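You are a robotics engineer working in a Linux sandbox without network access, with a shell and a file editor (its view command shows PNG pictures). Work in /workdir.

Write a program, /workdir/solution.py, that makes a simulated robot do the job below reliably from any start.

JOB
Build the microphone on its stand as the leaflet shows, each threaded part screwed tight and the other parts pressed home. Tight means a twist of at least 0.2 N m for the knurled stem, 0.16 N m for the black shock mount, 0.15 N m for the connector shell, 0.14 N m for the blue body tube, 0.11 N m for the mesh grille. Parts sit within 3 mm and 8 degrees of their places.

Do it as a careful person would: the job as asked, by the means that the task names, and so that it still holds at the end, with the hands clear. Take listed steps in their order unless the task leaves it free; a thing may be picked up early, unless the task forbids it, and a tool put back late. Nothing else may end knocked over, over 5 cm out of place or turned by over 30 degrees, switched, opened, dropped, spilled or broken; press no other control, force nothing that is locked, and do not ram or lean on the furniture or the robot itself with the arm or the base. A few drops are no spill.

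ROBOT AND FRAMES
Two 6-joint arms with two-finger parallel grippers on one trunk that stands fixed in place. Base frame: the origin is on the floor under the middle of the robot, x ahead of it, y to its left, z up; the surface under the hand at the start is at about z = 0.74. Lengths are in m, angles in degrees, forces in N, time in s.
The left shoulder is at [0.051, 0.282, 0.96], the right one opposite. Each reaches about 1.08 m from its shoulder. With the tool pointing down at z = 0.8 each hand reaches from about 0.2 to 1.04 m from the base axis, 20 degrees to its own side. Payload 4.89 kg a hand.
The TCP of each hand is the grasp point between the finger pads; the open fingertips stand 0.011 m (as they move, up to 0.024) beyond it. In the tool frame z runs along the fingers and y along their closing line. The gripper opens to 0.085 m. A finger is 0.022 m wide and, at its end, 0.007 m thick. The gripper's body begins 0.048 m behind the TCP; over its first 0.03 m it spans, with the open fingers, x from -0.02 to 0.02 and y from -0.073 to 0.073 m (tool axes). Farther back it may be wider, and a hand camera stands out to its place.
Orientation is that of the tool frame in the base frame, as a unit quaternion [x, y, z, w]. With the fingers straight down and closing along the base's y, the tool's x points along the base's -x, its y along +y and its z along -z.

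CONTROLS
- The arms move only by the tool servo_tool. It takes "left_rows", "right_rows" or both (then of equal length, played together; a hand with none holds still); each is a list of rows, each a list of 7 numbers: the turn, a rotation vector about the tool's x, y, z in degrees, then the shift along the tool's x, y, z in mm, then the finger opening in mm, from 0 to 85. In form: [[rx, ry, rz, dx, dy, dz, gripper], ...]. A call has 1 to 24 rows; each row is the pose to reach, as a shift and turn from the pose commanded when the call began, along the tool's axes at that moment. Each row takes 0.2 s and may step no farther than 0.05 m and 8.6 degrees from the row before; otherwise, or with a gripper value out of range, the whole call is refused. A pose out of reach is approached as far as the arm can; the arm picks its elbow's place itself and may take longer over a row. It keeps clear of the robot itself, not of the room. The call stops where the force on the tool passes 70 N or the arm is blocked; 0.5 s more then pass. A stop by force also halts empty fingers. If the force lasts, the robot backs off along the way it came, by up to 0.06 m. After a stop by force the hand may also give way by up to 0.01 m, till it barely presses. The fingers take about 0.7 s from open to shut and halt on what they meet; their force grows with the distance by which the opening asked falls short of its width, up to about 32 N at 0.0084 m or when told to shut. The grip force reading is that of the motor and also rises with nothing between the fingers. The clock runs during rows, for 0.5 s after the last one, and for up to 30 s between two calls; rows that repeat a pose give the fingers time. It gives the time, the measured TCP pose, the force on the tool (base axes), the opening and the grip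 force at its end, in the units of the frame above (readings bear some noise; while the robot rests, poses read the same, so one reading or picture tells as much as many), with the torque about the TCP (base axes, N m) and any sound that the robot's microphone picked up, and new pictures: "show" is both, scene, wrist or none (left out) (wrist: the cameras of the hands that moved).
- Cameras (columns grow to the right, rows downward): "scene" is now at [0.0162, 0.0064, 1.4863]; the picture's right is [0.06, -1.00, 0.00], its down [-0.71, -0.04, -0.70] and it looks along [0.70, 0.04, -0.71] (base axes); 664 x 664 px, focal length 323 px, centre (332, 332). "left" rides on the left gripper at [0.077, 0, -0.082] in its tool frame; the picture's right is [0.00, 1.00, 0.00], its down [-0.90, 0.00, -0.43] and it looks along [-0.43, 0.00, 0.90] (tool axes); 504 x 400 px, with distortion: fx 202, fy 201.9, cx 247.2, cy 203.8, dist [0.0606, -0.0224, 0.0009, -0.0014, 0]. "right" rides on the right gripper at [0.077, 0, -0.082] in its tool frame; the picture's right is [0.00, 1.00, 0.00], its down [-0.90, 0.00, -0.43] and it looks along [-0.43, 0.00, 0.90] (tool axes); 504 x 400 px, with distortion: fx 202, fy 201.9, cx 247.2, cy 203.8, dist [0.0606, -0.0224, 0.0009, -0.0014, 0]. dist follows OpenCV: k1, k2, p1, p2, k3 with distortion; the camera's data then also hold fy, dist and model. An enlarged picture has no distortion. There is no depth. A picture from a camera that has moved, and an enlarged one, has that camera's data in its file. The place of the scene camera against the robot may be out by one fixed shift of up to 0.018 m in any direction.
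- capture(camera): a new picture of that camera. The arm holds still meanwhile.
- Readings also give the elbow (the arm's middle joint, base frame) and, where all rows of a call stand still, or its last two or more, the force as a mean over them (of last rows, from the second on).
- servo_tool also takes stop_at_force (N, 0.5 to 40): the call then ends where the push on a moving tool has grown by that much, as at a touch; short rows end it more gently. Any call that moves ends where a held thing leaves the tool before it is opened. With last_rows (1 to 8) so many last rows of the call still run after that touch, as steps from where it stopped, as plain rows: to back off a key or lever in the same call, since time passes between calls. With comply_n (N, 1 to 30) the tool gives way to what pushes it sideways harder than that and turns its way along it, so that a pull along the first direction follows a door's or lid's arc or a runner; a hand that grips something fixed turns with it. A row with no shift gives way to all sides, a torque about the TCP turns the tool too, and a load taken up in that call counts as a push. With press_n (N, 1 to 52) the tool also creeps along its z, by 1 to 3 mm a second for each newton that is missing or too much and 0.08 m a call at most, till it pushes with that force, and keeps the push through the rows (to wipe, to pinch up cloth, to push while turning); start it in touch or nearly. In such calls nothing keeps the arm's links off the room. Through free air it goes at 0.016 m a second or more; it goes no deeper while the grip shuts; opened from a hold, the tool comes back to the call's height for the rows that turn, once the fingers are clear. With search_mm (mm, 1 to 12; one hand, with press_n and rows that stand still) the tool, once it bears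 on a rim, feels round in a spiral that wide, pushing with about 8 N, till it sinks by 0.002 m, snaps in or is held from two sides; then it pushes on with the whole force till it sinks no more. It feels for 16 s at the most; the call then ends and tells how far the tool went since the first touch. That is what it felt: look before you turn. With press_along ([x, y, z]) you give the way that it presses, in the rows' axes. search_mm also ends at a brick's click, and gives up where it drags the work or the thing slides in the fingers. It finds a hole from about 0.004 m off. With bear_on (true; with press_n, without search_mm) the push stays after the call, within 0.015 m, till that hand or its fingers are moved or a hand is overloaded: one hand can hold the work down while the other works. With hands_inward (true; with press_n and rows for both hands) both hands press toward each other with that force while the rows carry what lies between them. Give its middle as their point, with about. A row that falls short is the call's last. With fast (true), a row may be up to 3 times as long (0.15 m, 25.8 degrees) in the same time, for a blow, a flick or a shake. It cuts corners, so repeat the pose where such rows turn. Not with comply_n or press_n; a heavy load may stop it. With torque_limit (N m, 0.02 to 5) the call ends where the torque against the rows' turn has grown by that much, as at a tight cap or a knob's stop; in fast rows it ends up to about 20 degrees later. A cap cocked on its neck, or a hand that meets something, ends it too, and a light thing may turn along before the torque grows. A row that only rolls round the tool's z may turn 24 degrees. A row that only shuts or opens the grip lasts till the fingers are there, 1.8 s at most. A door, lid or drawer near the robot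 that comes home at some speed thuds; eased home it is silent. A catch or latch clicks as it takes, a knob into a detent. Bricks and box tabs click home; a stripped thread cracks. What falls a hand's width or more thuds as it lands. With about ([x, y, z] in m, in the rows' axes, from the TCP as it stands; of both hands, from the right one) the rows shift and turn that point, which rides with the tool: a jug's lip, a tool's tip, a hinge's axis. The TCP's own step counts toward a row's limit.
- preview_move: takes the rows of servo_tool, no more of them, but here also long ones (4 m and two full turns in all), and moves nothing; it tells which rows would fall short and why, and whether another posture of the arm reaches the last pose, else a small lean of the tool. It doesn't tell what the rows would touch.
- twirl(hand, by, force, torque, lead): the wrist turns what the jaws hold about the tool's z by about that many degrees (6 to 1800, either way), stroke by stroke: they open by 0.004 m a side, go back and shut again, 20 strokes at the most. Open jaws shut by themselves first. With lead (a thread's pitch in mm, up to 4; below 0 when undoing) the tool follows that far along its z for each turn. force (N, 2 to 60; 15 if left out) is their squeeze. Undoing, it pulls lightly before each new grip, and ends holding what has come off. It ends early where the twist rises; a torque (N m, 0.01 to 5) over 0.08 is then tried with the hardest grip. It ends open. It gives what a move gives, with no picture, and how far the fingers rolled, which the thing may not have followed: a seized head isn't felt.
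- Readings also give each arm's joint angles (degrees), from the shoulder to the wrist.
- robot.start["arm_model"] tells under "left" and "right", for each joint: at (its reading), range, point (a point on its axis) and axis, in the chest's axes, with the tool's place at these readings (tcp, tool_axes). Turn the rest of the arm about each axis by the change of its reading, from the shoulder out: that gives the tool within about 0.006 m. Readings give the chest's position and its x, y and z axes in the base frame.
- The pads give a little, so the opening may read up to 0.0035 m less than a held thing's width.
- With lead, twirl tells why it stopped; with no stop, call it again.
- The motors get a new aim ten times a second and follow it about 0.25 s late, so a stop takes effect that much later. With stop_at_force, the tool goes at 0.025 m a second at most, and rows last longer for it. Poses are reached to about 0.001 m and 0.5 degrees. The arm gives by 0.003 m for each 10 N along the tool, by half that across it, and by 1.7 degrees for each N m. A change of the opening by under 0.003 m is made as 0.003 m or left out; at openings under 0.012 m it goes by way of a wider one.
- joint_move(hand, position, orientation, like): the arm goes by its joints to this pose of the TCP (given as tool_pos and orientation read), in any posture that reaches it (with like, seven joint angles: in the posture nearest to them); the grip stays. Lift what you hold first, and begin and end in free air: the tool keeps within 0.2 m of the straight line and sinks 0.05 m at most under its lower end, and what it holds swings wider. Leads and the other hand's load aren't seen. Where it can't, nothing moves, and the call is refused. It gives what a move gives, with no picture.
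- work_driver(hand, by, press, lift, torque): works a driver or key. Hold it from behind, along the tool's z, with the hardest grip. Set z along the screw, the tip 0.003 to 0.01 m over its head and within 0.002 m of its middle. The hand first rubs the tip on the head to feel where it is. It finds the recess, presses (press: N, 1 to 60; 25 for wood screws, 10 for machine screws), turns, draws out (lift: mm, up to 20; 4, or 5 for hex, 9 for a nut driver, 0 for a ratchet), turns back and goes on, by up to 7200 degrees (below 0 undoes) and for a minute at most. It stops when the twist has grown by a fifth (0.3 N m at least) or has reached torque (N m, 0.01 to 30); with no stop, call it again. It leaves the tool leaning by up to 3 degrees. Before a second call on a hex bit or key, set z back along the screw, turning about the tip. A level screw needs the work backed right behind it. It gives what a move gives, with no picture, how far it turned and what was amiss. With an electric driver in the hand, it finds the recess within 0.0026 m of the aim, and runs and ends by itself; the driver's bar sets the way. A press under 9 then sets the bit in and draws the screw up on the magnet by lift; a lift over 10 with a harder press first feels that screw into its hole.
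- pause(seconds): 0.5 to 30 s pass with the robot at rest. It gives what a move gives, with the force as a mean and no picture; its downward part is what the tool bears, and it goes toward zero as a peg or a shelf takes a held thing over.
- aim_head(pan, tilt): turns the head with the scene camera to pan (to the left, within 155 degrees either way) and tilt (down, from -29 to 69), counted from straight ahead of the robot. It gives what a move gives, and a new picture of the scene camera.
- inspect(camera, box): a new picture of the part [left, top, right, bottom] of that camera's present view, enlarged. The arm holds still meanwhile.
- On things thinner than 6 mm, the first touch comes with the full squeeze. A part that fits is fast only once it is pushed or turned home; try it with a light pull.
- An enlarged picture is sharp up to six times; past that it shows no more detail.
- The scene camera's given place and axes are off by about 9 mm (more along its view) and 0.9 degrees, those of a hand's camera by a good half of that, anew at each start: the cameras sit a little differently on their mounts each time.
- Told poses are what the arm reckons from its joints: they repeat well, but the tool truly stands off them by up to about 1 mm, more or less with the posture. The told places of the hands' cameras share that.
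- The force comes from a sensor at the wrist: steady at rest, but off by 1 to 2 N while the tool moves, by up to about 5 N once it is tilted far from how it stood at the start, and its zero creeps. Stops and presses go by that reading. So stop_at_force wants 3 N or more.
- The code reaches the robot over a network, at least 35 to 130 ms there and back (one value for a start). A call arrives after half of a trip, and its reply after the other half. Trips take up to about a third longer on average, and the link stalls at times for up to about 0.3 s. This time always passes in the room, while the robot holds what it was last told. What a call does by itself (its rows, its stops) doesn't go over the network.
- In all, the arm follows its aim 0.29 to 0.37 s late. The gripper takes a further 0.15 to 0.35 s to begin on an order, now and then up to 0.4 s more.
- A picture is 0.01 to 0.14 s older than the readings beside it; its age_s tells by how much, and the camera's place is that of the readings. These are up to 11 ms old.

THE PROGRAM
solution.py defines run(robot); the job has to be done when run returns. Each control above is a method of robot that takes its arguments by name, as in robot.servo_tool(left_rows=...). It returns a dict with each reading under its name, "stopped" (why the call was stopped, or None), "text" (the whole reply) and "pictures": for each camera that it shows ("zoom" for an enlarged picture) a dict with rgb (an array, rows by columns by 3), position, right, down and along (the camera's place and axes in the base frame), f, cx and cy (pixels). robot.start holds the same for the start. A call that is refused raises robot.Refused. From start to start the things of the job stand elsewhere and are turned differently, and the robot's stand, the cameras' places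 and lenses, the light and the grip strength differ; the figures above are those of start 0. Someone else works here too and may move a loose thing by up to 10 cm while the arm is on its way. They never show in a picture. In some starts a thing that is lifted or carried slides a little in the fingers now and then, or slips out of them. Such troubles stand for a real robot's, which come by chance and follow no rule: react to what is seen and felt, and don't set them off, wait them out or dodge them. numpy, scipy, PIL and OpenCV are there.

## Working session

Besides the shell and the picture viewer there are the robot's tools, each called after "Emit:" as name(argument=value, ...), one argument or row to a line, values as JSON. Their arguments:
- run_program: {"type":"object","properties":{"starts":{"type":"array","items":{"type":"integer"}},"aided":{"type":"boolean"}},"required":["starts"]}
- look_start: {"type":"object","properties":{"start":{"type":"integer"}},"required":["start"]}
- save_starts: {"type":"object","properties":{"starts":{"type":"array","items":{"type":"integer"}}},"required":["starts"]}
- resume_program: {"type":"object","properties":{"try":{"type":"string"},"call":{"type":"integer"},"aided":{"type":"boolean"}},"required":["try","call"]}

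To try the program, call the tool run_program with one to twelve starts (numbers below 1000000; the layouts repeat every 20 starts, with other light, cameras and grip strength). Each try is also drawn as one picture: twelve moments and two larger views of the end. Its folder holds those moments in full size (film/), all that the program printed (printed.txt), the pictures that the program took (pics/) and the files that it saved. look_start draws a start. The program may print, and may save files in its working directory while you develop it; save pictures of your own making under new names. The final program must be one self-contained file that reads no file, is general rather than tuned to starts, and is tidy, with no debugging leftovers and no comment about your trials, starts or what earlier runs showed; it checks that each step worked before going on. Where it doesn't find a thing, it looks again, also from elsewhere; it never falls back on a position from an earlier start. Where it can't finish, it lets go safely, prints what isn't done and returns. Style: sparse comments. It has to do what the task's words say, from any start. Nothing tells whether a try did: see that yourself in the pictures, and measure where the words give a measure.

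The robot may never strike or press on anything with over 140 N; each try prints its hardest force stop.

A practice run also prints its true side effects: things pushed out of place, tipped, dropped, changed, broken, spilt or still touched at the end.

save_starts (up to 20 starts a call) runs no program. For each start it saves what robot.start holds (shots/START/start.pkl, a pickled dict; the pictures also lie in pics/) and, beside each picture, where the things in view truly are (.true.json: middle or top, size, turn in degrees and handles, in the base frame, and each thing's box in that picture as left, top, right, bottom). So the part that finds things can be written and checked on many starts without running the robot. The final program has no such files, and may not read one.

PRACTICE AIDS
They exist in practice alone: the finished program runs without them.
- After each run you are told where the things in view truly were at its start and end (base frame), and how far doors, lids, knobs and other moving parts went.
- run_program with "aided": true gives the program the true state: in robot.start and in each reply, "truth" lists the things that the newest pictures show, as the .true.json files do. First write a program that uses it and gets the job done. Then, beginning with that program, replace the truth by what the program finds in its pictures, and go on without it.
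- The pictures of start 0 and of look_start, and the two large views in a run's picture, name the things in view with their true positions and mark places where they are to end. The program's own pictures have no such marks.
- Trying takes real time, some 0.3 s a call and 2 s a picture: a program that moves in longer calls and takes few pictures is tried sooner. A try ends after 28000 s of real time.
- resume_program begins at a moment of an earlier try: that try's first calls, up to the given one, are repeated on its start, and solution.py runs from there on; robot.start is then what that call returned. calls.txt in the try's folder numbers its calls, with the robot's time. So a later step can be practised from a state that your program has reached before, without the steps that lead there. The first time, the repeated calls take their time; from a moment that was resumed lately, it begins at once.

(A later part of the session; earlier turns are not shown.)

```bash
cd /workdir; cat src/a_geom.py src/b_arm.py src/c_shapes.py src/d_parts.py
```

```text
"""Builds the studio microphone on its stand, step by step as its leaflet shows."""
import time
from collections import namedtuple
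from functools import cached_property

import cv2
import numpy as np
from scipy import ndimage
from scipy.spatial.transform import Rotation

MM = 0.001
EX, EY, EZ = np.eye(3)
DOWN = np.diag([-1.0, 1.0, -1.0])


class Trouble(Exception):
    """A step went wrong and may be tried again."""


# ---------------------------------------------------------------- geometry

def unit(v):
    v = np.asarray(v, float)
    return v / np.maximum(np.linalg.norm(v, axis=-1, keepdims=True), 1e-12)


def norm(v):
    return np.linalg.norm(v, axis=-1)


def turn(axis, degrees):
    return Rotation.from_rotvec(np.multiply.outer(np.radians(degrees), axis)).as_matrix()


def rotvec(R):
    return Rotation.from_matrix(R).as_rotvec(degrees=True)


def heading(v):
    return np.degrees(np.arctan2(v[..., 1], v[..., 0]))


def angle_between(a, b):
    return np.degrees(np.arccos(np.clip(np.sum(unit(a) * unit(b), axis=-1), -1, 1)))


def pose(p=(0, 0, 0), R=np.eye(3)):
    p, R = np.asarray(p, float), np.asarray(R, float)
    T = np.zeros(np.broadcast_shapes(p.shape[:-1], R.shape[:-2]) + (4, 4))
    T[..., :3, :3], T[..., :3, 3], T[..., 3, 3] = R, p, 1
    return T


def pos(T):
    return T[..., :3, 3]


def rot(T):
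    return T[..., :3, :3]


def axis_of(T, i=2):
    return T[..., :3, i]


def inv(T):
    Rt = np.swapaxes(rot(T), -1, -2)
    return pose(-(Rt @ pos(T)[..., None])[..., 0], Rt)


def apply(T, points):
    return points @ np.swapaxes(rot(T), -1, -2) + pos(T)[..., None, :]


def shifted(T, by):
    return pose(pos(T) + by, rot(T))


def twist(x):
    """The pose for a shift x[:3] and a rotation vector x[3:], in radians."""
    return pose(x[:3], Rotation.from_rotvec(x[3:]).as_matrix())


def swing(a, b):
    """The least rotation that takes direction a to direction b."""
    n = np.cross(a, b)
    if norm(n) < 1e-9:
        n = np.cross(a, EX if abs(unit(a)[0]) < 0.9 else EY)
    return turn(unit(n), angle_between(a, b))


def between(A, B, n):
    """n poses on the straight way from A to B, the last one being B."""
    s = np.arange(1, n + 1)[:, None] / n
    w = np.radians(rotvec(rot(A).T @ rot(B)))
    return pose(pos(A) + s * (pos(B) - pos(A)), rot(A) @ Rotation.from_rotvec(s * w).as_matrix())


def gap(A, B):
    """Distance and angle between poses."""
    trace = np.sum(rot(A) * rot(B), axis=(-1, -2))
    return norm(pos(A) - pos(B)), np.degrees(np.arccos(np.clip((trace - 1) / 2, -1, 1)))


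class Solid:
    """An obstacle: a box (three half sizes) or a cylinder along its z (radius, half height)."""

    def __init__(self, T, half):
        self.T, self.half = T, np.asarray(half, float)

    def distance(self, points):
        q = np.abs((points - pos(self.T)) @ rot(self.T))
        if len(self.half) == 2:
            q = np.stack([np.hypot(q[..., 0], q[..., 1]), q[..., 2]], axis=-1)
        q = q - self.half
        return norm(np.maximum(q, 0)) + np.minimum(q.max(axis=-1), 0)

    def at(self, T):
        return Solid(T @ self.T, self.half)
# ---------------------------------------------------------------- the robot's body

CAMERA = pose([0.077, 0, -0.082], turn(EY, -25.45) @ turn(EZ, 90))
WIDEST = 0.085
PARKED = np.array([0.38, 0.4, 1.33])
HAND_OUTLINE = np.array([(0, 0, 0, 30), (0, 40, -5, 28), (0, -40, -5, 28), (0, 45, -60, 42), (0, -45, -60, 42),
                         (0, 0, -105, 62), (0, 0, -170, 48), (82, 0, -101, 28)]) * MM


def fingertip(opening):
    """How far the fingertips stand beyond the TCP."""
    return np.sqrt(0.057 ** 2 - (opening / 2 - 0.0058) ** 2) - 0.0327


def ball_row(a, b, radius, count):
    return [(*(np.array(a) + s * np.subtract(b, a)), radius) for s in np.linspace(0, 1, count)]


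def finger_corners(opening):
    return np.array([(x, side * (opening / 2 + y), fingertip(opening))
                     for x in (-11 * MM, 11 * MM) for y in (0, 7.5 * MM) for side in (-1, 1)])


def finger_pieces(opening):
    half, tip = opening / 2 / MM, fingertip(opening) / MM
    return [Box("black", (26, 18, 70), (0, side * (half + 8), tip - 34)) for side in (-1, 1)]


def finger_balls(opening):
    half, tip, balls = opening / 2 / MM, fingertip(opening) / MM, []
    for side in (-1, 1):
        for x in (-7.5, 0, 7.5):
            balls += ball_row((x, side * (half + 3.7), tip - 3.7), (x, side * (half + 3.7), tip - 34), 3.7, 6)
        for x in (-3.5, 3.5):
            balls += ball_row((x, side * (half + 9), tip - 11), (x, side * (half + 9), tip - 34), 5, 4)
    return np.array(balls) * MM


def hand_balls(opening):
    half, tip, balls = opening / 2 / MM, fingertip(opening) / MM, []
    for side in (-1, 1):
        for x in (-7, 7):
            balls += ball_row((x, side * (half + 8), tip - 45), (x, side * (half + 22), tip - 51), 10, 2)
            balls += ball_row((x, side * (half + 22), tip - 51), (x, side * 61, -80), 11, 4)[1:]
        for x in (-10, 10):
            balls += ball_row((x, side * (half + 7), tip - 48), (x, side * 14, -78), 10, 4)
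        balls += ball_row((0, side * 12, -68), (0, side * 22, -88), 22, 2)
    balls += ball_row((0, 0, -128), (0, 0, -190), 43, 4)
    balls += [(82, 0, -101, 26), (55, 0, -113, 14), (-42, 0, -97, 22), (-42, 0, -112, 22)]
    return np.array(balls) * MM


class Chain:
    """Kinematics of one arm with its elbow up; the right arm is the mirror image of the left."""

    def __init__(self, model, chest):
        point, axis = np.array(model["point"]), np.array(model["axis"])
        self.mirror = np.array([1, np.sign(point[0, 1]), 1])
        self.base = (point[0] + chest) * self.mirror
        self.limits = np.delete(np.array(model["range"]), 2, axis=0)
        across = axis[1]
        flat = lambda v: norm(v - across * (v @ across))
        self.upper, self.fore = flat(point[3] - point[1]), flat(point[4] - point[3])
        self.offset = abs((point[5] - point[0]) @ across)
        self.link = abs((point[6] - point[5]) @ axis[5])
        self.tool = abs((np.array(model["tcp"]) - point[5]) @ axis[6])

    def inverse(self, T):
        """Joint angles for poses, and how far they stay from limits and singularities, in degrees."""
        x, z = axis_of(T, 0) * self.mirror, axis_of(T) * self.mirror
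        w = pos(T) * self.mirror - self.tool * z - self.base
        r = np.maximum(norm(w[..., :2]), self.offset + 1e-6)
        pan = np.arctan2(w[..., 1], w[..., 0]) + np.arcsin(self.offset / r)
        e, n = self._plane(pan)
        dip = np.arctan2(-np.sum(z * e, -1), -z[..., 2])
        link = e * np.cos(dip)[..., None] - EZ * np.sin(dip)[..., None]
        w = w - self.link * link
        out, up = np.sum(w * e, -1), w[..., 2]
        bend = (out ** 2 + up ** 2 - self.upper ** 2 - self.fore ** 2) / (2 * self.upper * self.fore)
        elbow = np.arccos(np.clip(bend, -1, 1))
        lift = np.arctan2(out, up) - np.arctan2(self.fore * np.sin(elbow), self.upper + self.fore * np.cos(elbow))
        q = np.degrees(np.stack([
            -pan, lift, elbow, lift + elbow - dip, np.arccos(np.clip(-np.sum(z * n, -1), -1, 1)),
            np.arctan2(np.sum(x * np.cross(z, link), -1), -np.sum(x * link, -1))], axis=-1))
        slack = np.minimum(q - self.limits[:, 0], self.limits[:, 1] - q).min(axis=-1)
        for room in (q[..., 2] - 12, 157.5 - q[..., 2], q[..., 4] - 10, 145 - q[..., 4], (r - 0.2) * 500):
            slack = np.minimum(slack, room)
        return q, slack

    @staticmethod
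    def _plane(pan):
        c, s, o = np.cos(pan), np.sin(pan), np.zeros_like(pan)
        return np.stack([c, s, o], -1), np.stack([-s, c, o], -1)

    def _joints(self, q):
        a = np.radians(q)[..., None]
        e, n = self._plane(-a[..., 0, 0])
        lift, fore = a[..., 1, :], a[..., 1, :] + a[..., 2, :]
        dip = fore - a[..., 3, :]
        elbow = self.base + self.upper * (e * np.sin(lift) + EZ * np.cos(lift))
        wrist = elbow + self.fore * (e * np.sin(fore) + EZ * np.cos(fore))
        link = e * np.cos(dip) - EZ * np.sin(dip)
        z = -(e * np.sin(dip) + EZ * np.cos(dip)) * np.sin(a[..., 4, :]) - n * np.cos(a[..., 4, :])
        x = -link * np.cos(a[..., 5, :]) + np.cross(z, link) * np.sin(a[..., 5, :])
        return n, elbow, wrist, link, z, x

    def forward(self, q):
        n, _, wrist, link, z, x = self._joints(q)
        p = wrist - self.offset * n + self.link * link + self.tool * z
        x, z = x * self.mirror, z * self.mirror
        return pose(p * self.mirror, np.stack([x, np.cross(z, x), z], axis=-1))

    def balls(self, q):
        """Centres and radii of balls that cover the arm's links."""
        n, elbow, wrist, link, z, _ = self._joints(q)
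        corner = wrist - self.offset * n
        head = corner + self.link * link
        rods = [(self.base - 0.138 * n, elbow - 0.138 * n, 0.07, 7), (elbow - 0.16 * n, elbow, 0.07, 3),
                (elbow, wrist, 0.052, 11), (wrist + 0.025 * n, corner, 0.054, 5),
                (corner - 0.025 * link, head, 0.052, 4), (head - 0.025 * z, head + 0.04 * z, 0.052, 3)]
        centres = [a + s * (b - a) for a, b, _, count in rods for s in np.linspace(0, 1, count)]
        return np.stack(centres, axis=-2) * self.mirror, np.repeat([r[2] for r in rods], [r[3] for r in rods])
# ---------------------------------------------------------------- what things look like

class Lathe:
    """A turned piece, given by the diameters and heights of its profile in mm."""

    def __init__(self, colour, *profile, T=np.eye(4)):
        self.colour, self.T = colour, T
        self.r, self.z = (np.array(profile, float) * [0.5 * MM, MM]).T
        self.flat = np.diff(self.z) == 0
        self.slope = np.diff(self.r) / np.where(self.flat, 1, np.diff(self.z))
        self.middle = np.array([0, 0, (self.z.min() + self.z.max()) / 2])
        self.reach = np.hypot(self.r.max(), np.ptp(self.z) / 2)

    def hit(self, eye, rays):
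        """The multiple of each ray at which it first meets the piece."""
        r0, r1, z0, z1, k = self.r[:-1], self.r[1:], self.z[:-1], self.z[1:], self.slope
        dz, dd, de = rays[:, 2:], np.sum(rays[:, :2] ** 2, 1, keepdims=True), rays[:, :2] @ eye[:2, None]
        a, b = r0 + k * (eye[2] - z0), k * dz
        A, B, C = dd - b * b, de - a * b, eye[:2] @ eye[:2] - a * a
        with np.errstate(all="ignore"):
            t = (z0 - eye[2]) / dz
            rho = np.sqrt(eye[:2] @ eye[:2] + 2 * t * de + t * t * dd)
            best = np.where(self.flat & (t > 0) & ((rho - r0) * (rho - r1) <= 0), t, np.inf)
            for sign in (-1, 1):
                t = (-B + sign * np.sqrt(B * B - A * C)) / A
                z = eye[2] + t * dz
                best = np.where(~self.flat & (t > 0) & (t < best) & ((z - z0) * (z - z1) <= 0), t, best)
        return best.min(axis=1)

    def edges(self, eye, spacing):
        """Points on the rims and the outline, with the direction of the edge at each."""
        out = []
        for r, z in sorted(set(zip(self.r, self.z))):
            n = max(8, int(2 * np.pi * r / spacing))
            ring = turn(EZ, np.arange(n) * 360 / n)
            if r > 0:
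                out.append(np.hstack([ring[:, :, 0] * r + EZ * z, ring[:, :, 1]]))
        for i in np.flatnonzero(~self.flat):
            c = (self.r[i] + self.slope[i] * (eye[2] - self.z[i])) / max(norm(eye[:2]), 1e-9)
            for sign in (-1, 1) if abs(c) < 1 else ():
                way = turn(EZ, heading(eye) + sign * np.degrees(np.arccos(c)))[:, 0]
                out.append(segment(*(way * self.r[j] + EZ * self.z[j] for j in (i, i + 1)), spacing))
        return np.vstack(out)

    def solids(self):
        rims = [(self.r[i:i + 2].max(), *self.z[i:i + 2]) for i in np.flatnonzero(np.diff(self.z) > 0)]
        return [Solid(pose([0, 0, (low + high) / 2]), [r, (high - low) / 2])
                for r, low, high in rims or [(self.r.max(), self.z[0] - MM, self.z[0] + MM)]]

    def hull(self):
        ring = turn(EZ, np.arange(0, 360, 15))[:, :, 0]
        return (ring[:, None] * self.r[:, None] + EZ * self.z[:, None]).reshape(-1, 3)


class Box:
    """A block, given by its size and its middle in mm."""

    def __init__(self, colour, size, middle=(0, 0, 0), T=np.eye(4)):
        self.colour, self.T = colour, T
        self.half, self.middle = np.array(size) * MM / 2, np.array(middle) * MM
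        self.reach = norm(self.half)

    def hit(self, eye, rays):
        with np.errstate(all="ignore"):
            a, b = ((self.middle + sign * self.half - eye) / rays for sign in (-1, 1))
        near, far = np.minimum(a, b).max(axis=1), np.maximum(a, b).min(axis=1)
        return np.where((near <= far) & (near > 0), near, np.inf)

    def edges(self, eye, spacing):
        corners = self.hull()
        return np.vstack([segment(corners[i], corners[i | bit], spacing)
                          for i in range(8) for bit in (1, 2, 4) if not i & bit])

    def solids(self):
        return [Solid(pose(self.middle), self.half)]

    def hull(self):
        return self.middle + self.half * [(x, y, z) for x in (-1, 1) for y in (-1, 1) for z in (-1, 1)]


class Line:
    """An upright line on a cylinder, given by its diameter, bearing and ends in mm."""

    def __init__(self, diameter, bearing, *heights):
        self.ends = [turn(EZ, bearing) @ [diameter / 2 * MM, 0, z * MM] for z in heights]

    def edges(self, eye, spacing):
        return segment(*self.ends, spacing)


def segment(a, b, spacing):
    n = int(norm(b - a) / spacing + 0.3)
    s = (np.arange(n)[:, None] + 0.5) / max(n, 1)
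    return np.hstack([a + s * (b - a), np.tile(unit(b - a), (n, 1))])


def rod(colour, diameter, bottom, top, x=0, y=0):
    return Lathe(colour, (0, bottom), (diameter, bottom), (diameter, top), (0, top), T=pose([x * MM, y * MM, 0]))


def facing(z):
    """The frame of a disc that stands on edge at a height in mm, with its faces along y."""
    return pose([0, 0, z * MM], turn(EX, -90))


def slotted(colour, size, slot, middle):
    """Four walls round an upright slot."""
    (a, b, h), (c, d), (x, y, z) = size, slot, middle
    return ([Box(colour, (a, (b - d) / 2, h), (x, y + s * (b + d) / 4, z)) for s in (-1, 1)]
            + [Box(colour, ((a - c) / 2, d, h), (x + s * (a + c) / 4, y, z)) for s in (-1, 1)])


def first_hit(placed, eye, rays):
    """For rays from an eye, the multiple at which each first meets one of the placed pieces, and which."""
    best, which = np.full(len(rays), np.inf), np.full(len(rays), -1)
    ways = unit(rays)
    for i, (piece, T) in enumerate(placed):
        to = pos(T) + rot(T) @ piece.middle - eye
        near = np.flatnonzero(to @ to - (ways @ to) ** 2 < piece.reach ** 2)
        if len(near):
            t = piece.hit((eye - pos(T)) @ rot(T), rays[near] @ rot(T))
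            which[near[t < best[near]]] = i
            best[near] = np.minimum(best[near], t)
    return best, which
# ---------------------------------------------------------------- the things of the job

TABLE = 0.74
BOARD = TABLE + 0.012
BOARD_HALF = np.array([0.4, 0.265])
HOLDER = np.array([300, -190])
SOCKET = 62
POP = "pop screen"
LEAFLET = pose([0, 0.141, 0.134], turn(EX, -30))

# Heights of the part's bottom over the board in mm: when home, when set on loosely, when it has surely entered,
# and when it misses and meets the rim. Then the grasp from above: closing line, width and fingertip height in mm.
# Then the push that gets it to enter and the one that gets it home (N), or the twist that makes it tight (N m).
Joint = namedtuple("Joint", "name seat rest inside rim line width tips nudge push twist keyed", defaults=(0, 0, 0, False))
JOINTS = [
    Joint("damper", 21, 21, 38, 41, None, 42, 1.8, nudge=8, push=14),
    Joint("stem", 30.5, 33.5, 38, 41, None, 26, 7, twist=0.42),
    Joint("mount", 58.7, 61.7, 65, 68, None, 55, 21, twist=0.45),
    Joint("shell", 74, 77, 86, 89, None, 48, 16, twist=0.5),
    Joint("transformer", 109.3, 117, 114, 117, None, 34, 3, nudge=20, push=26, keyed=True),
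    Joint("circuit board", 125.7, 133, 130, 133, EY, 2, 35, nudge=20, push=26, keyed=True),
    Joint("tube", 102, 105, 106.8, 108.5, None, 47.8, 58, twist=0.36),
    Joint("deck", 183, 184.5, 186.5, 188.5, None, 22, 9.8, push=26),
    Joint("capsule", 203, 211, 208, 211, EY, 9, 18, nudge=13, push=20, keyed=True),
    Joint("grille", 181.5, 184.5, 187.2, 192.3, None, 50.3, 45, twist=0.3),
    Joint(POP, 23, 24.5, 32, 36.4, EY, 11.6, 228, push=25, keyed=True),
]

# Mean and spread of red over blue, green over both, and brightness, as logarithms against the board's mat.
COLOURS = {
    "mat": ((0, 0, -0.05), (0.14, 0.05, 0.3)), "shade": ((-0.25, 0.06, -0.55), (0.16, 0.05, 0.3)),
    "wood": ((0.7, 0.02, 0), (0.2, 0.05, 0.35)),
    "black": ((-0.08, 0.08, -1.5), (0.22, 0.12, 0.5)), "dark": ((0, 0.14, -1.0), (0.22, 0.07, 0.45)),
    "steel": ((0.1, 0.05, -0.5), (0.33, 0.07, 0.45)), "cream": ((0.45, 0, 0.3), (0.22, 0.06, 0.4)),
    "gold": ((1.25, 0.29, -0.8), (0.45, 0.11, 0.5)), "copper": ((1.55, 0.06, -0.6), (0.5, 0.08, 0.45)),
    "red": ((1.5, -0.5, -0.7), (0.4, 0.12, 0.5)), "green": ((-0.1, 0.7, -0.7), (0.3, 0.22, 0.4)),
    "blue": ((-1.1, 0.06, -0.9), (0.3, 0.12, 0.35)),
}

PIECES = {
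    "bench": [Box("mat", (794, 524, 1), (0, 0, -0.5)), Box("cream", (421, 3, 297), T=LEAFLET),
              Box("black", (24, 14, 15), (*HOLDER, 7.5)), rod("wood", 9, 0, 11, -270, -164),
              rod("wood", 6, 0, 10, 150, -15), rod("wood", 4, 0, 10, 142, -185), rod("wood", 4, 0, 10, 158, -185)],
    "foot": [Lathe("dark", (0, 0), (164, 0), (164, 15), (154, 21), (0, 21)), rod("steel", 8.7, 21, 41),
             *slotted("dark", (24, 16, 15.2), (15, 6.6), (0, -SOCKET, 28.6))],
    "damper": [Lathe("red", (11.2, 0), (42, 0), (42, 9.2), (11.2, 9.2), (11.2, 0))],
    "stem": [Lathe("glittering", (0, 12), (10.5, 12), (10.5, 0), (26, 0), (26, 27), (24.2, 28), (0, 28)),
             rod("glittering", 9.3, 28, 38)],
    "mount": [Lathe("black", (0, 12), (55, 12), (55, 30.4), (49.5, 30.4), (49.5, 14.4), (0, 14.4)),
              Lathe("steel", (79, 10.5), (90.5, 10.5)), rod("black", 24, 0, 12)],
    "shell": [Lathe("steel", (0, 0), (48, 0), (48, 26.7), (45.7, 27.9), (0, 27.9)),
              Lathe("gold", (40.2, 27.9), (38.2, 35), (6, 35), (6, 42.8), (0, 42.8))],
    "transformer": [rod("copper", 34, 0, 15.4), *(rod("gold", 4, 15.4, 24.5, x) for x in (-8, 8))],
    "circuit board": [Box("dark", (28, 11, 10), (0, 0, 5)), Box("green", (30, 2, 39), (0, 0, 29.5)),
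                      *(Box("red", (8.5, 3.5, 11), (7 * s, 2.75 * s, 20)) for s in (-1, 1)),
                      *(Box("dark", (9, 1.5, 8), (-6 * s, 1.75 * s, 20)) for s in (-1, 1))],
    "tube": [Lathe("blue", (41, 79), (41, 0), (47.8, 0), (47.8, 79), (43.7, 79)),
             Lathe("gold", (43.7, 79), (43.7, 86.8), (41, 86.8), (41, 79))],
    "deck": [Lathe("cream", (0, 0), (40.3, 0), (40.3, 6), (44, 6), (44, 8.2), (22, 8.2), (22, 19.2), (0, 19.2)),
             rod("gold", 5.8, 19.2, 27)],
    "capsule": [rod("black", 14, 0, 11), Lathe("gold", (0, -4.5), (32, -4.5), (32, 4.5), (0, 4.5), T=facing(26)),
                *(Lathe("cream", (21.5, y), (26.5, y), T=facing(26)) for y in (-4.8, 4.8))],
    "grille": [Lathe("glittering", (0, 70), (46, 70), (46, 0), (50.5, 0), (50.5, 13.6), (50.2, 71.5), (0, 71.5))],
    "blade": [Box("steel", (14, 5, 14), (0, 0, 7)), Box("black", (21, 12, 14), (0, 0, 21)), rod("black", 9.5, 28, 162)],
}
PIECES[POP] = PIECES["blade"] + [
    Lathe("black", (76, -5.8), (87.5, -5.8), (87.5, 5.8), (76, 5.8), (76, -5.8), T=facing(204)),
    Lathe("black", (0, 0), (76, 0), T=facing(204))]

# Lines that help to tell a part, but are too dense to measure by.
MARKS = {"grille": [Lathe("steel", (50.4, z)) for z in np.arange(17, 70, 6.8)],
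         "stem": [Line(26.2, angle, 2, 26) for angle in range(0, 360, 24)]}

# Parts that mirror their surroundings show less plainly than others, by so much.
FAINT = {"stem": 0.2}

# For parts that look much the same end for end: the height of the body's middle, and edges of the upper end alone.
ENDS = {"stem": (14, [rod("steel", 9.5, 30, 38)]), "grille": (35.75, [Lathe("steel", (50.4, z)) for z in range(60, 70)])}

# The angles from upright at which a part can rest (about its x; below zero, about its y), the likeliest first.
STANCES = {
    "foot": (0,), POP: (90, -79, 98, 82, 74, 66, 56, 45),
    "damper": (0, 90), "tube": (90, 0, 180), "transformer": (0, 90, 149),
    "deck": (0, 134), "shell": (0, 90, 151), "circuit board": (92, 76, 0), "capsule": (95, 0, -75), "mount": (0, 180),
    "grille": (90, 0, 180), "stem": (90, 0),
}
```

```bash
cd /workdir; cat src/e_vision.py
```

```text
# ---------------------------------------------------------------- seeing

BINS = 8
STILL = np.zeros((1, 3), np.float32)
FIXED = 1e-3
JITTER = (0.05, 0.05, 0.1, 0.01, 0.01, 0.02)


class Thing:
    """The pieces of a rigid thing, and its pose where that is known."""

    def __init__(self, name):
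        self.name, self.T, self.hint, self.seen_by, self.moves = name, None, None, None, 0
        self.pieces, self.solids, self.refuted = [], [], []
        self.round = all(isinstance(p, Lathe) and np.allclose(p.T, np.eye(4)) for p in PIECES[name])
        self.add(name, np.eye(4))

    def add(self, name, T):
        self.pieces += [(piece, T @ piece.T) for piece in PIECES[name]]
        self.solids += [solid.at(T @ piece.T) for piece in PIECES[name] for solid in piece.solids()]
        self.hull = np.vstack([apply(P, piece.hull()) for piece, P in self.pieces])
        self.middle = (self.hull.min(axis=0) + self.hull.max(axis=0)) / 2
        self.reach = norm(self.hull - self.middle).max()

    def distance(self, points):
        """How far points, given in its own frame, lie outside the thing."""
        return np.min([solid.distance(points) for solid in self.solids], axis=0)

    @cached_property
    def balls(self):
        """Balls that cover the thing's surface."""
        spans = [np.linspace(low, high, int((high - low) / 0.011) + 2)
                 for low, high in zip(self.hull.min(axis=0) + 2 * MM, self.hull.max(axis=0) - 2 * MM)]
        points = np.stack(np.meshgrid(*spans), axis=-1).reshape(-1, 3)
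        points = points[np.abs(self.distance(points) + 3 * MM) < 7 * MM]
        return np.column_stack([points, np.full(len(points), 2.5 * MM)])

    def lose(self, why="is not where it was"):
        self.refuted.append(self.centre())
        self.T = None
        raise Trouble(f"the {self.name} {why}")

    def placed(self, T=None):
        T = self.T if T is None else T
        return [(piece, T @ P) for piece, P in self.pieces]

    def centre(self, T=None):
        return apply(self.T if T is None else T, self.middle[None])[..., 0, :]

    @property
    def tilt(self):
        return angle_between(axis_of(self.T), EZ)

    def resting(self, tilt, yaws):
        """Poses that rest on the level z = 0, with the thing's middle over the origin."""
        R = turn(EZ, np.asarray(yaws, float)) @ turn(EX if tilt > 0 else EY, tilt)
        return pose(-(R @ self.middle) * [1, 1, 0] - EZ * (self.hull @ R[0, 2]).min(), R)

    def stances(self, tilts, step):
        spans = [360 if tilt % 180 or self.name == "foot" else 1 if self.round else 180 for tilt in tilts]
        return np.concatenate([self.resting(tilt, np.arange(0, span, step)) for tilt, span in zip(tilts, spans)])


class Eye:
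    """A camera, with the pose by which it truly sits off its given place, and how it sees the mat's colour."""

    def __init__(self):
        self.fix, self.mat = np.eye(4), None


class View:
    """An undistorted picture, and the pieces of the robot that stand in it."""

    def __init__(self, picture, eye, blockers=()):
        axes = np.column_stack([picture[key] for key in ("right", "down", "along")])
        self.told = pose(picture["position"], Rotation.from_matrix(axes).as_matrix())
        self.eye, self.blockers, self.jitter = eye, list(blockers), np.eye(4)
        self.f, self.c = picture["f"], np.array([picture["cx"], picture["cy"]]) - 0.5
        self.rgb = cv2.GaussianBlur(np.asarray(picture["rgb"], np.float32), (0, 0), 1.1)
        self.size = np.array(self.rgb.shape[1::-1])
        self.slopes = [cv2.Scharr(image, -1, *way, scale=1 / 32) for image in
                       (self.rgb, cv2.GaussianBlur(self.rgb, (0, 0), 3.5)) for way in ((1, 0), (0, 1))]
        self.noise = max(np.median(norm(self.slopes[0][::3, ::3])), 0.25)
        self._lines, self._maps = None, {}

    @property
    def T(self):
        return self.told @ self.eye.fix @ self.jitter

    def project(self, points):
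        T = self.T
        q = (points - pos(T)) @ rot(T)
        return q[..., :2] / np.maximum(q[..., 2:], 1e-6) * self.f + self.c

    def rays(self, uv):
        return np.append((uv - self.c) / self.f, np.ones_like(uv[..., :1]), axis=-1) @ rot(self.T).T

    def shows(self, points, margin=3):
        uv = self.project(points)
        return np.all((uv > margin) & (uv < self.size - 1 - margin), axis=-1)

    def sees(self, points, others):
        eye = pos(self.T)
        return self.shows(points) & (first_hit(self.blockers + others, eye, points - eye)[0] > 1)

    def pixel(self, point):
        """The width that a pixel covers at a point."""
        return max((point - pos(self.T)) @ axis_of(self.T), 0.02) / self.f

    def edges(self, thing, T, spacing, others=(), sources=None):
        """The thing's edge points that nothing hides, their normals in the picture, and how many there could be."""
        eye, placed = pos(self.T), thing.placed(T)
        sources = sources or placed
        found = [piece.edges((eye - pos(P)) @ rot(P), spacing) for piece, P in sources]
        points = np.vstack([apply(P, e[:, :3]) for e, (_, P) in zip(found, sources)])
        ways = np.vstack([e[:, 3:] @ rot(P).T for e, (_, P) in zip(found, sources)])
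        along = (self.project(points + ways * 1e-4) - self.project(points)) * 1e4
        rays = points - eye
        own = first_hit(placed, eye, rays)[0] > 1 - 0.4 * MM / norm(rays)
        own &= norm(along) * norm(rays) / self.f > 0.3
        seen = own & (first_hit(others, eye, rays)[0] > 1 - 0.4 * MM / norm(rays))
        return points[seen], unit(along[seen])[:, ::-1] * [1, -1], own.sum()

    def surface(self, thing, T, count=9):
        """Points spread over the side of the thing that faces the camera, and the map of each one's colour."""
        uv, placed = self.project(apply(T, thing.hull)), thing.placed(T)
        s = (np.arange(count) + 0.5) / count
        rays = self.rays(uv.min(axis=0) + np.ptp(uv, axis=0) * np.stack(np.meshgrid(s, s), -1).reshape(-1, 2))
        t, which = first_hit(placed, pos(self.T), rays)
        colours = np.array([BINS + ["glittering", *COLOURS].index(piece.colour) for piece, _ in placed])
        return pos(self.T) + rays[which >= 0] * t[which >= 0, None], colours[which[which >= 0]]

    def sharpness(self, slopes, nx, ny):
        """The slope along a direction, and from 0 to 1 how much sharper it is than shading and noise."""
        def size(i, x, y):
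            g = slopes[i] * x + slopes[i + 1] * y
            return np.sqrt(np.einsum("...i,...i", g, g))
        across = size(0, nx, ny)
        sharp = np.maximum(across - 0.7 * size(0, -ny, nx) - size(2, nx, ny) - 0.7 * self.noise, 0)
        return across, sharp / (sharp + 1.5 * self.noise)

    def maps(self, cell):
        """Evidence for an edge in each direction, in any, and for each colour, in cells of so many pixels."""
        if self._lines is None:
            angles = np.arange(BINS, dtype=np.float32) * np.float32(np.pi / BINS)
            self._lines = [self.sharpness(self.slopes, np.cos(a), np.sin(a))[1] for a in angles]
        mat = self.eye.mat
        if (key := (cell, mat is None)) not in self._maps:
            maps = np.array([cv2.dilate(m, np.ones((cell | 1,) * 2))[::cell, ::cell] for m in self._lines])
            clutter = maps.mean(axis=0)
            grain = np.percentile(ndimage.uniform_filter(clutter, 5), 30)
            maps = [*(maps - grain - 0.14), clutter - grain]
            if mat is not None:
                r, g, b = np.moveaxis(np.log((self.rgb[::cell, ::cell] + 8) / (mat + 8)), -1, 0)
                shade = np.dstack([r - b, g - (r + b) / 2, (r + g + b) / 3])
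                cost = np.array([np.sum(((shade - mean) / spread) ** 2 + 2 * np.log(spread), -1)
                                 for mean, spread in COLOURS.values()])
                maps += list(np.exp((cost.min(axis=0) - cost) / 4) - 0.5)
            maps = self._maps[key] = np.array(maps, np.float32)
            maps[:, [0, -1]] = maps[:, :, [0, -1]] = 0
        return self._maps[key]

    def lookup(self, cell, layers, points, shifts=STILL):
        """The mean of the maps at the points, for each shift along the camera's axes."""
        maps, T = self.maps(cell), self.T
        q = ((points - pos(T)) @ rot(T)).astype(np.float32)
        scale = np.float32(self.f / cell) / np.maximum(q[:, 2] + shifts[:, 2:], np.float32(0.01))
        u, v = (np.clip((q[:, i] + shifts[:, i:i + 1]) * scale + np.float32(self.c[i] / cell + 0.5),
                        0, maps.shape[2 - i] - 1).astype(np.int32) for i in (0, 1))
        index = (layers.astype(np.int32) * maps.shape[1] + v) * maps.shape[2] + u
        return maps.take(index).sum(axis=1) / max(len(points), 1)

    def halo(self, thing, T, cell):
        """Points that the picture shows just outside the thing's outline."""
        uv, ways = self.project(apply(T, thing.hull)), turn(EZ, np.arange(0, 360, 15.0))[:, :2, 0]
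        outline, px = uv[(uv @ ways.T).argmax(axis=0)], self.pixel(thing.centre(T))
        uv = [outline + s * (np.roll(outline, -1, axis=0) - outline) + ways * (cell + margin * MM / px)
              for s, margin in ((0, 2), (0.5, 2), (0.25, 5), (0.75, 5), (0, 8), (0.5, 8))]
        return pos(self.T) + self.rays(np.vstack(uv)) * px * self.f

    def evidence(self, thing, T, cell, shifts=STILL, others=(), grain=9, loose=False):
        """How much the picture speaks for the thing at a pose. A loose thing should have plain ground round it."""
        sources = thing.placed(T) + [(mark, T) for mark in MARKS.get(thing.name, [])]
        points, normals, count = self.edges(thing, T, thing.reach / grain, others, sources)
        share, eye = min(1, len(normals) / (0.5 * count + 1)), pos(self.T)
        score = share * self.lookup(cell, direction_bin(normals), points, shifts)
        if self.eye.mat is not None:
            points, colours = self.surface(thing, T, grain)
            seen = first_hit(others, eye, points - eye)[0] > 1
            score += share * (1.5 if loose else 0.7) * self.lookup(cell, colours[seen], points[seen], shifts)
            if loose:
                halo = self.halo(thing, T, cell)
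                halo = halo[np.isinf(first_hit(others, eye, halo - eye)[0])]
                score -= 2.5 * self.lookup(cell, np.full(len(halo), BINS), halo, shifts) + 0.65
                score -= 0.8 * self.lookup(cell, np.resize(colours, len(halo)), halo, shifts)
        return score

    def imprint(self, thing, T):
        """Points along the thing's edges in its own frame, their normals in the picture, and the slopes there."""
        points, normals, _ = self.edges(thing, T, MM, self.blockers)
        across = normals @ rot(self.T)[:, :2].T
        points, normals = np.vstack([points + across * side * 0.7 * MM for side in (-1, 0, 1)]), np.tile(normals, (3, 1))
        shown = self.shows(points, 8)
        return apply(inv(T), points[shown]), normals[shown], self.slopes_at(points[None, shown], normals[shown])[0]

    def slopes_at(self, points, normals):
        uv = self.project(points).astype(np.float32)
        return sum(cv2.remap(self.slopes[2 + i], uv, None, cv2.INTER_LINEAR) * normals[:, i, None] for i in (0, 1))

    def likeness(self, imprint, poses):
        """For each pose of a thing, how much the picture is like an imprint taken earlier: 1 at the most."""
        points, normals, old = imprint
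        new = self.slopes_at(apply(poses, points), normals)
        alike = 2 * np.sum(old * new, -1) / (np.sum(old * old + new * new, -1) + self.noise ** 2)
        return np.maximum(alike, -0.5 * alike).mean(axis=-1)

    def peaks(self, uv, normals, span):
        """Offsets and weights of the edges that cross each normal within a span of pixels."""
        d = np.arange(-span - 1, span + 2)
        line = uv[:, None] + normals[:, None] * d[:, None]
        lines = [(line + normals[:, None, ::-1] * [side, -side]).astype(np.float32) for side in (-2, 0, 2)]
        slopes = [sum(cv2.remap(slope, at, None, cv2.INTER_LINEAR) for at in lines) / 3 for slope in self.slopes]
        across, sharp = self.sharpness(slopes, normals[:, 0, None, None], normals[:, 1, None, None])
        a, b, c = across[:, :-2], across[:, 1:-1], across[:, 2:]
        offsets = d[1:-1] + np.clip((c - a) / np.maximum(4 * b - 2 * a - 2 * c, 1e-6), -0.5, 0.5)
        return offsets, sharp[:, 1:-1] * (b > a) * (b >= c)


def direction_bin(normals):
    return np.round(heading(normals) * BINS / 180).astype(int) % BINS


def grid(half_x, half_y, step):
    x, y = (np.arange(-round(half / step), round(half / step) + 1) * step for half in (half_x, half_y))
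    return np.stack(np.meshgrid(x, y, [0.0]), axis=-1).reshape(-1, 3)


def rate(view, thing, starts, places, step, others=(), grain=9, loose=False):
    """The evidence for the thing in each start pose, shifted to each place."""
    scores = np.full((len(starts), len(places)), -2.0 * loose, np.float32)
    centres = places + thing.centre(starts).mean(axis=0)
    shown = np.flatnonzero(view.shows(centres) | (not loose))
    if len(shown):
        width = 0.4 * norm(centres[shown].mean(axis=0) - pos(view.T))
        patches = np.round((centres[shown] - centres[shown].mean(axis=0))[:, :2] / width)
        for patch in np.unique(patches, axis=0):
            members = shown[np.all(patches == patch, axis=1)]
            middle = places[members].mean(axis=0)
            cell = max(1, round(step / view.pixel(centres[members].mean(axis=0))))
            shifts = ((places[members] - middle) @ rot(view.T)).astype(np.float32)
            for i, start in enumerate(starts):
                scores[i, members] = view.evidence(thing, shifted(start, middle), cell, shifts, others, grain, loose)
    return scores


def search(views, thing, starts, places, step, others=(), grain=12):
    """Puts the thing at the start pose and place with the most evidence in all views."""
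    scores = sum(rate(view, thing, starts, places, step, view.blockers + list(others), grain) for view in views)
    i, j = np.unravel_index(scores.argmax(), scores.shape)
    thing.T = shifted(starts[i], places[j])
    return scores[i, j] / len(views)


def choose(views, thing, poses, marks, others=()):
    """Puts the thing at that one of the poses for which the given edges show best."""
    scores = np.zeros(len(poses))
    for view in views:
        cell = max(2, round(MM / view.pixel(thing.centre())))
        for i, T in enumerate(poses):
            points, normals, _ = view.edges(thing, T, MM, view.blockers + list(others), [(mark, T) for mark in marks])
            scores[i] += view.lookup(cell, direction_bin(normals), points)[0] * len(points)
    thing.T = poses[scores.argmax()]


def fit(views, thing, play, span=2 * MM, others=(), eye_play=None, about=None):
    """Moves a thing, and with eye_play the camera too, until its edges lie on those of the pictures.

    play gives the expected shifts (mm) and turns (degrees) along the axes of the pose about.
    Returns how well the edges match in each view, from 0 to 1."""
    sigma = np.concatenate([play, eye_play or [FIXED] * 6] + [JITTER] * len(views))
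    sigma *= np.tile(np.repeat([MM, np.pi / 180], 3), len(views) + 2)
    total, start, fix = np.zeros(len(sigma)), thing.T, views[0].eye.fix
    about = pose(thing.centre()) if about is None else about
    for reach in (span, span / 2, 0, 0):
        rows = []
        for i, view in enumerate(views):
            px = view.pixel(thing.centre())
            spacing = max(5 * px, min(thing.reach / 45, 12 * px))
            points, normals, _ = view.edges(thing, thing.T, spacing, view.blockers + list(others))
            inside = view.shows(points, 5)
            points, normals = points[inside], normals[inside]
            q = (points - pos(view.T)) @ rot(view.T)
            m = np.column_stack([normals, -np.sum(normals * q[:, :2], 1) / q[:, 2]]) * view.f / q[:, 2:]
            push = m @ rot(view.T).T
            J = np.zeros((len(points), len(sigma)))
            J[:, :6] = np.hstack([push @ rot(about), np.cross(points - pos(about), push) @ rot(about)])
            J[:, 6:12] = J[:, 12 + 6 * i:18 + 6 * i] = -np.hstack([m, np.cross(q, m)])
            rows.append((view, points, normals, J, max(reach / px, 3)))
        counts = np.array([len(row[1]) for row in rows])
        if counts.min() < 10:
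            match = np.zeros(counts.sum())
            break
        widest = int(max(row[4] for row in rows) + 1)
        offsets, weights = map(np.vstack, zip(*(v.peaks(v.project(p), n, widest) for v, p, n, _, _ in rows)))
        J = np.vstack([row[3] for row in rows]) * sigma
        spread = np.repeat([row[4] / 2 for row in rows], counts)[:, None]
        x = np.zeros(len(sigma))
        for shrink in np.geomspace(1, 0.55, 8):
            near = weights * np.exp(-0.5 * ((offsets - (J @ x)[:, None]) / (spread * shrink)) ** 2)
            share = near / (near.sum(axis=1, keepdims=True) + 0.25) / 4
            x = np.linalg.solve(J.T @ (J * share.sum(axis=1)[:, None]) + np.eye(len(x)),
                                J.T @ np.sum(share * offsets, axis=1) - total)
        match = (weights * np.exp(-0.5 * ((offsets - (J @ x)[:, None]) / 1.5) ** 2)).max(axis=1)
        total += x
        step = total * sigma
        thing.T = about @ twist(step[:6]) @ inv(about) @ start
        if eye_play:
            views[0].eye.fix = fix @ twist(step[6:12])
        for i, view in enumerate(views):
            view.jitter = twist(step[12 + 6 * i:18 + 6 * i])
    for view in views:
        view.jitter = np.eye(4)
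    return np.array([part.sum() / max(len(part), 10) for part in np.split(match, np.cumsum(counts)[:-1])])
```

```bash
cd /workdir; cat src/f_hand.py
```

```text
# ---------------------------------------------------------------- moving a hand

SKIN = 3 * MM


class Hand:
    """One arm: its readings, the pose last commanded, what it holds, and moves that keep clear of the room."""

    def __init__(self, robot, name, world):
        self.robot, self.name, self.world, self.reply = robot, name, world, robot.start
        self.chain = Chain(robot.start["arm_model"][name], np.array(robot.start["chest position"]))
        self.home = pose(PARKED * self.chain.mirror, DOWN)
        centres, radii = self.chain.balls(self.chain.inverse(self.home)[0])
        self.parked = np.column_stack([np.vstack([centres, apply(self.home, HAND_OUTLINE[:, :3])]),
                                       np.append(radii, HAND_OUTLINE[:, 3])])
        self.eye = Eye()
        self.aim, self.opening = self.pose, min(self.width, WIDEST)
        self.held = self.hold = self.imprint = self.down = self.other = None
        self.shunned = np.zeros((0, 4, 4))

    def read(self, key):
        return np.array(self.reply[f"{self.name}_{key}"])

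    @property
    def pose(self):
        return pose(self.read("tool_pos"), Rotation.from_quat(self.read("orientation")).as_matrix())

    @property
    def width(self):
        return float(self.read("width"))

    @property
    def load(self):
        if self.held is None:
            return np.zeros((0, 4))
        return np.column_stack([apply(self.hold, self.held.balls[:, :3]), self.held.balls[:, 3]])

    def clearance(self, T, opening=None, ignore=(), margin=12 * MM):
        """For each pose the least distance to anything; below zero where it can't be taken."""
        opening = self.opening if opening is None else opening
        q, slack = self.chain.inverse(T)
        room = np.minimum(slack * 0.01, self.world.height(apply(T, finger_corners(opening)), 0.7 * MM).min(axis=-1))
        solids, arm = self.world.solids(ignore), self.other.parked
        for balls, share in ((hand_balls(opening), 0.25), (None, 1), (np.vstack([finger_balls(opening), self.load]), 0)):
            ok = np.flatnonzero(room > -0.02)
            if len(ok):
                centres, radii = self.chain.balls(q[ok]) if balls is None else (apply(T[ok], balls[:, :3]), balls[:, 3])
                room[ok] = np.minimum(room[ok], self._room(centres, radii + share * margin, solids, arm))
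        return room

    def _room(self, centres, radii, solids, arm):
        room = self.world.height(centres, radii).min(axis=-1)
        low, high = centres.min(axis=1) - radii.max(), centres.max(axis=1) + radii.max()

        def near(point, reach):
            return np.flatnonzero(norm(np.maximum(0, np.maximum(low - point, point - high))) < reach + 0.02)

        for solid in solids:
            if len(k := near(pos(solid.T), norm(solid.half))):
                room[k] = np.minimum(room[k], (solid.distance(centres[k]) - radii - SKIN).min(axis=-1))
        for ball in arm:
            if len(k := near(ball[:3], ball[3] + 0.01)):
                room[k] = np.minimum(room[k], (norm(centres[k] - ball[:3]) - radii - ball[3] - 0.01).min(axis=-1))
        return np.minimum(room, 0.02)

    def effort(self, T):
        """How far the joints have to turn to reach each pose, in half turns."""
        return np.abs(self.chain.inverse(T)[0] - self.chain.inverse(self.aim)[0]).max(axis=-1) / 180

    def distrust(self, T):
        """How often something has gone wrong near each pose."""
        distance, angle = gap(T[:, None], self.shunned)
        return np.sum(np.exp(-(distance / 0.04) ** 2 - (angle / 25) ** 2), axis=-1)

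    def fail(self, why):
        self.shunned = np.concatenate([self.shunned, self.aim[None]])
        self.aim = self.pose
        raise Trouble(why)

    def _arc(self, A, B):
        qa, qb = self.chain.inverse(A)[0], self.chain.inverse(B)[0]
        n = int(max(np.abs(qb - qa).max() / 2.5, gap(A, B)[0] / 0.01)) + 1
        path = self.chain.forward(qa + (qb - qa) * np.arange(1, n + 1)[:, None] / n)
        path[-1] = B
        return path

    def _leg(self, A, B):
        """The straight way with the last joint turning the way round that keeps it off its limits."""
        arc = self._arc(A, B)
        return pose(pos(between(A, B, len(arc))), rot(arc))

    def _routes(self, A, B, detours):
        """Ways from A to B, each as its key poses and the kind of legs between them."""
        yield [A, B], self._leg
        top, rng, straight = max(pos(A)[2], pos(B)[2]), np.random.default_rng(0), self._leg(A, B)
        for rise in (0.0, 0.03, 0.06, 0.1, 0.15, 0.22, 0.3):
            for back_a, back_b in ((0, 0), (0.06, 0), (0, 0.06), (0.06, 0.06), (0.12, 0.12)):
                a, b = A @ pose([0, 0, -back_a]), B @ pose([0, 0, -back_b])
                yield [A, a, *(shifted(T, EZ * max(0, top + rise - pos(T)[2])) for T in (a, b)), b, B], self._leg
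        for _ in range(detours):
            a, b = (shifted(T, rng.normal(0, 0.05, 3) + EZ * rng.uniform(0.02, 0.25)) for T in (A, B))
            via = pose((pos(a) + pos(b)) / 2 + rng.normal(0, 0.08, 3) + EZ * 0.1, turn(EZ, rng.uniform(-90, 90)) @ DOWN)
            yield [A, a, via, b, B], self._arc
        for _ in range(400 if self.held else 0):
            count = len(straight)
            places, turns = straight[np.sort(rng.integers(-count, 2 * count, (2, 2))).clip(0, count - 1)]
            rise = EZ * rng.uniform(0, 0.4) ** 2
            vias = pose(pos(places) + rise + rng.normal(0, 0.07, (2, 3)) * [1, 1, 0], rot(turns))
            yield [A, shifted(A, rise * rng.random()), *vias, shifted(B, rise * rng.random()), B], self._leg

    def _hazard(self, keys):
        """A measure of how long a way keeps the held part high over the board or near the table's edge."""
        keys = np.array(keys)
        x, y, z = apply(inv(self.world.bench.T), self.held.centre(keys @ self.hold)).T
        risk = z + 4 * np.maximum(0, 0.4 * z - y - BOARD_HALF[1] + 0.02) + 2 * np.maximum(0, np.abs(x) - BOARD_HALF[0])
        distance, angle = gap(keys[:-1], keys[1:])
        return np.maximum(distance, angle * 0.003) @ (risk[:-1] + risk[1:])

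    def route(self, B):
        """The legs of a free way to B, or None. Near its ends a way needs no more room than they have."""
        ends = np.stack([self.aim, B])
        rooms = self.clearance(ends)

        def free(path, margin):
            distance, angle = gap(path, ends[:, None])
            wanted = np.min(rooms[:, None] - 2 * MM + 7 * margin * (distance + angle * MM), axis=0)
            return np.all(self.clearance(path) >= np.minimum(wanted, margin))

        for margin, detours in ((0.014, 20), (0.002, 200)) if rooms[1] > -0.012 else ():
            routes = self._routes(*ends, detours)
            for keys, leg in sorted(routes, key=lambda route: self._hazard(route[0])) if self.held else routes:
                if free(np.array(keys), margin):
                    legs = [leg(a, b) for a, b in zip(keys, keys[1:])]
                    path = np.concatenate([ends[:1], *legs])
                    jumps = np.abs(np.diff(self.chain.inverse(path)[0], axis=0))
                    if jumps.max() < 25 and free(path[::5], margin) and free(path, margin):
                        return legs
        return None

    def park(self):
        if gap(self.aim, self.home)[0] > 0.01:
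            self._go(self.home)

    def travel(self, T, opening=None):
        """Goes to a pose by a free way. Only one hand at a time leaves its parking place."""
        self.other.park()
        self.opening = self.opening if opening is None else opening
        self._go(T)

    def _go(self, T):
        legs = self.route(T)
        if legs is None:
            raise Trouble(f"the {self.name} hand has no free way")
        path = []
        for leg in legs:
            paces = np.cumsum(np.where(self.clearance(leg) < 0.018, 0.6, 0.33 if self.held else 0.25)[::-1])[::-1]
            path += list(leg[np.diff(np.ceil(paces), append=0) != 0])
        self.follow(path)

    def line(self, T, step=0.02):
        self.follow(between(self.aim, T, int(gap(self.aim, T)[0] / step) + 1))

    def follow(self, path):
        """Plays poses in free air, cut into steps that the controller accepts."""
        steps, last = [], self.aim
        for T in path:
            distance, angle = gap(last, T)
            if distance > 1e-5 or angle > 0.01:
                steps += list(between(last, T, int(max(distance / 0.045, angle / 8.2)) + 1))
            last = T
        for i in range(0, len(steps), 20):
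            if self.servo(steps[i:i + 20]):
                self.fail(f"the {self.name} hand was stopped: {self.reply['stopped']}")
            distance, angle = gap(self.pose, self.aim)
            if distance > 0.01 or angle > 5:
                self.fail(f"the {self.name} hand fell short")

    def servo(self, poses, **options):
        """One call of the controller; tells whether it was stopped."""
        local = inv(self.aim) @ np.array(poses)
        rows = np.column_stack([rotvec(rot(local)), pos(local) / MM, np.full(len(local), self.opening / MM)])
        try:
            self.reply = self.robot.servo_tool(**{f"{self.name}_rows": rows.tolist()}, **options)
        except self.robot.Refused as refusal:
            self.fail(f"a move of the {self.name} hand was refused: {refusal}")
        stopped = self.reply["stopped"]
        self.aim = self.pose if stopped or "press_n" in options else poses[-1]
        if self.held and stopped and "left the tool" in stopped:
            name, self.held.hint, self.held = self.held.name, pos(self.aim), None
            self.fail(f"the {name} slipped out of the fingers")
        return bool(stopped)

    def twirl(self, degrees, lead):
        """Turns what is between the fingers until it resists; returns the angle turned and whether it resisted."""
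        self.reply = self.robot.twirl(hand=self.name, by=degrees, force=10, torque=0.08, lead=lead)
        self.aim, self.opening, stopped = self.pose, min(self.width, WIDEST), self.reply["stopped"]
        if stopped and "twist" not in stopped:
            self.fail(f"the {self.name} hand could not turn the part: {stopped}")
        return abs(self.reply["fingers rolled"]), bool(stopped)

    def rest(self, seconds=0.5):
        self.reply = self.robot.pause(seconds=seconds)

    def settle(self, T):
        """Goes straight to a pose in free air, and takes out the drift between command and reading."""
        self.line(T, 0.01)
        self.rest()
        error = pos(self.pose) - pos(T)
        self.aim = pose(pos(T) + error * (0.5 if norm(error) < MM else 1), rot(self.pose))
        self.servo([T])

    def touch(self, way, step, force=4.0):
        """Shifts by a vector until the tool meets something, and tells whether it did."""
        start, count = self.aim, int(norm(way) / step) + 1
        path = between(start, shifted(start, way), count)
        for i in range(0, count, 24):
            if self.servo(path[i:i + 24], stop_at_force=force):
                if "commanded pose now lies on the row" in self.reply["stopped"]:
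                    self.aim = shifted(start, unit(way) * ((pos(self.pose) - pos(start)) @ unit(way)))
                return True
        return False

    def feel(self, T, step, force=5.0):
        """Goes straight to a pose, and tells whether something in the way stopped it twice at one place."""
        last = None
        for _ in range(4):
            if not self.touch(pos(T) - pos(self.aim), step, force):
                return False
            if last is not None and norm(pos(self.pose) - last) < 1.5 * MM:
                break
            last, step = pos(self.pose), min(step, MM)
        return True

    def press(self, force, rows=7):
        """Pushes straight down and eases off again; tells whether something was heard to snap in."""
        snapped = False
        for push, count in ((force, rows), (2, 6)):
            self.servo([self.aim] * count, press_n=push, press_along=(-EZ @ rot(self.aim)).tolist())
            snapped |= self.heard("snap")
        return snapped

    def heard(self, sound):
        return any(line.startswith("heard") and sound in line for line in self.reply["text"].splitlines())

    def grip(self, opening):
        self.opening = float(np.clip(opening, 0, WIDEST))
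        self.servo([self.aim])

    def picture(self, point, radius):
        """An enlarged view of a ball round a point."""
        self.rest()
        tool, lens = self.pose, self.robot.start["pictures"][self.name]
        x, y, z = apply(inv(tool @ CAMERA @ self.eye.fix), point[None])[0]
        r2 = (x * x + y * y) / z ** 2
        middle = np.array([x, y]) / z * (1 + lens["dist"][0] * r2 + lens["dist"][1] * r2 ** 2) * lens["f"]
        size = np.array(lens["rgb"].shape[1::-1])
        half = np.clip(lens["f"] * radius / z * (1 + r2 / 2) / size[1], 1 / 12, 1 / 2) * size
        middle = np.clip(middle + [lens["cx"], lens["cy"]], half, size - half)
        reply = self.robot.inspect(camera=self.name, box=np.r_[middle - half, middle + half].astype(int).tolist())
        return View(reply["pictures"]["zoom"], self.eye, [(piece, tool) for piece in finger_pieces(self.width)])
```

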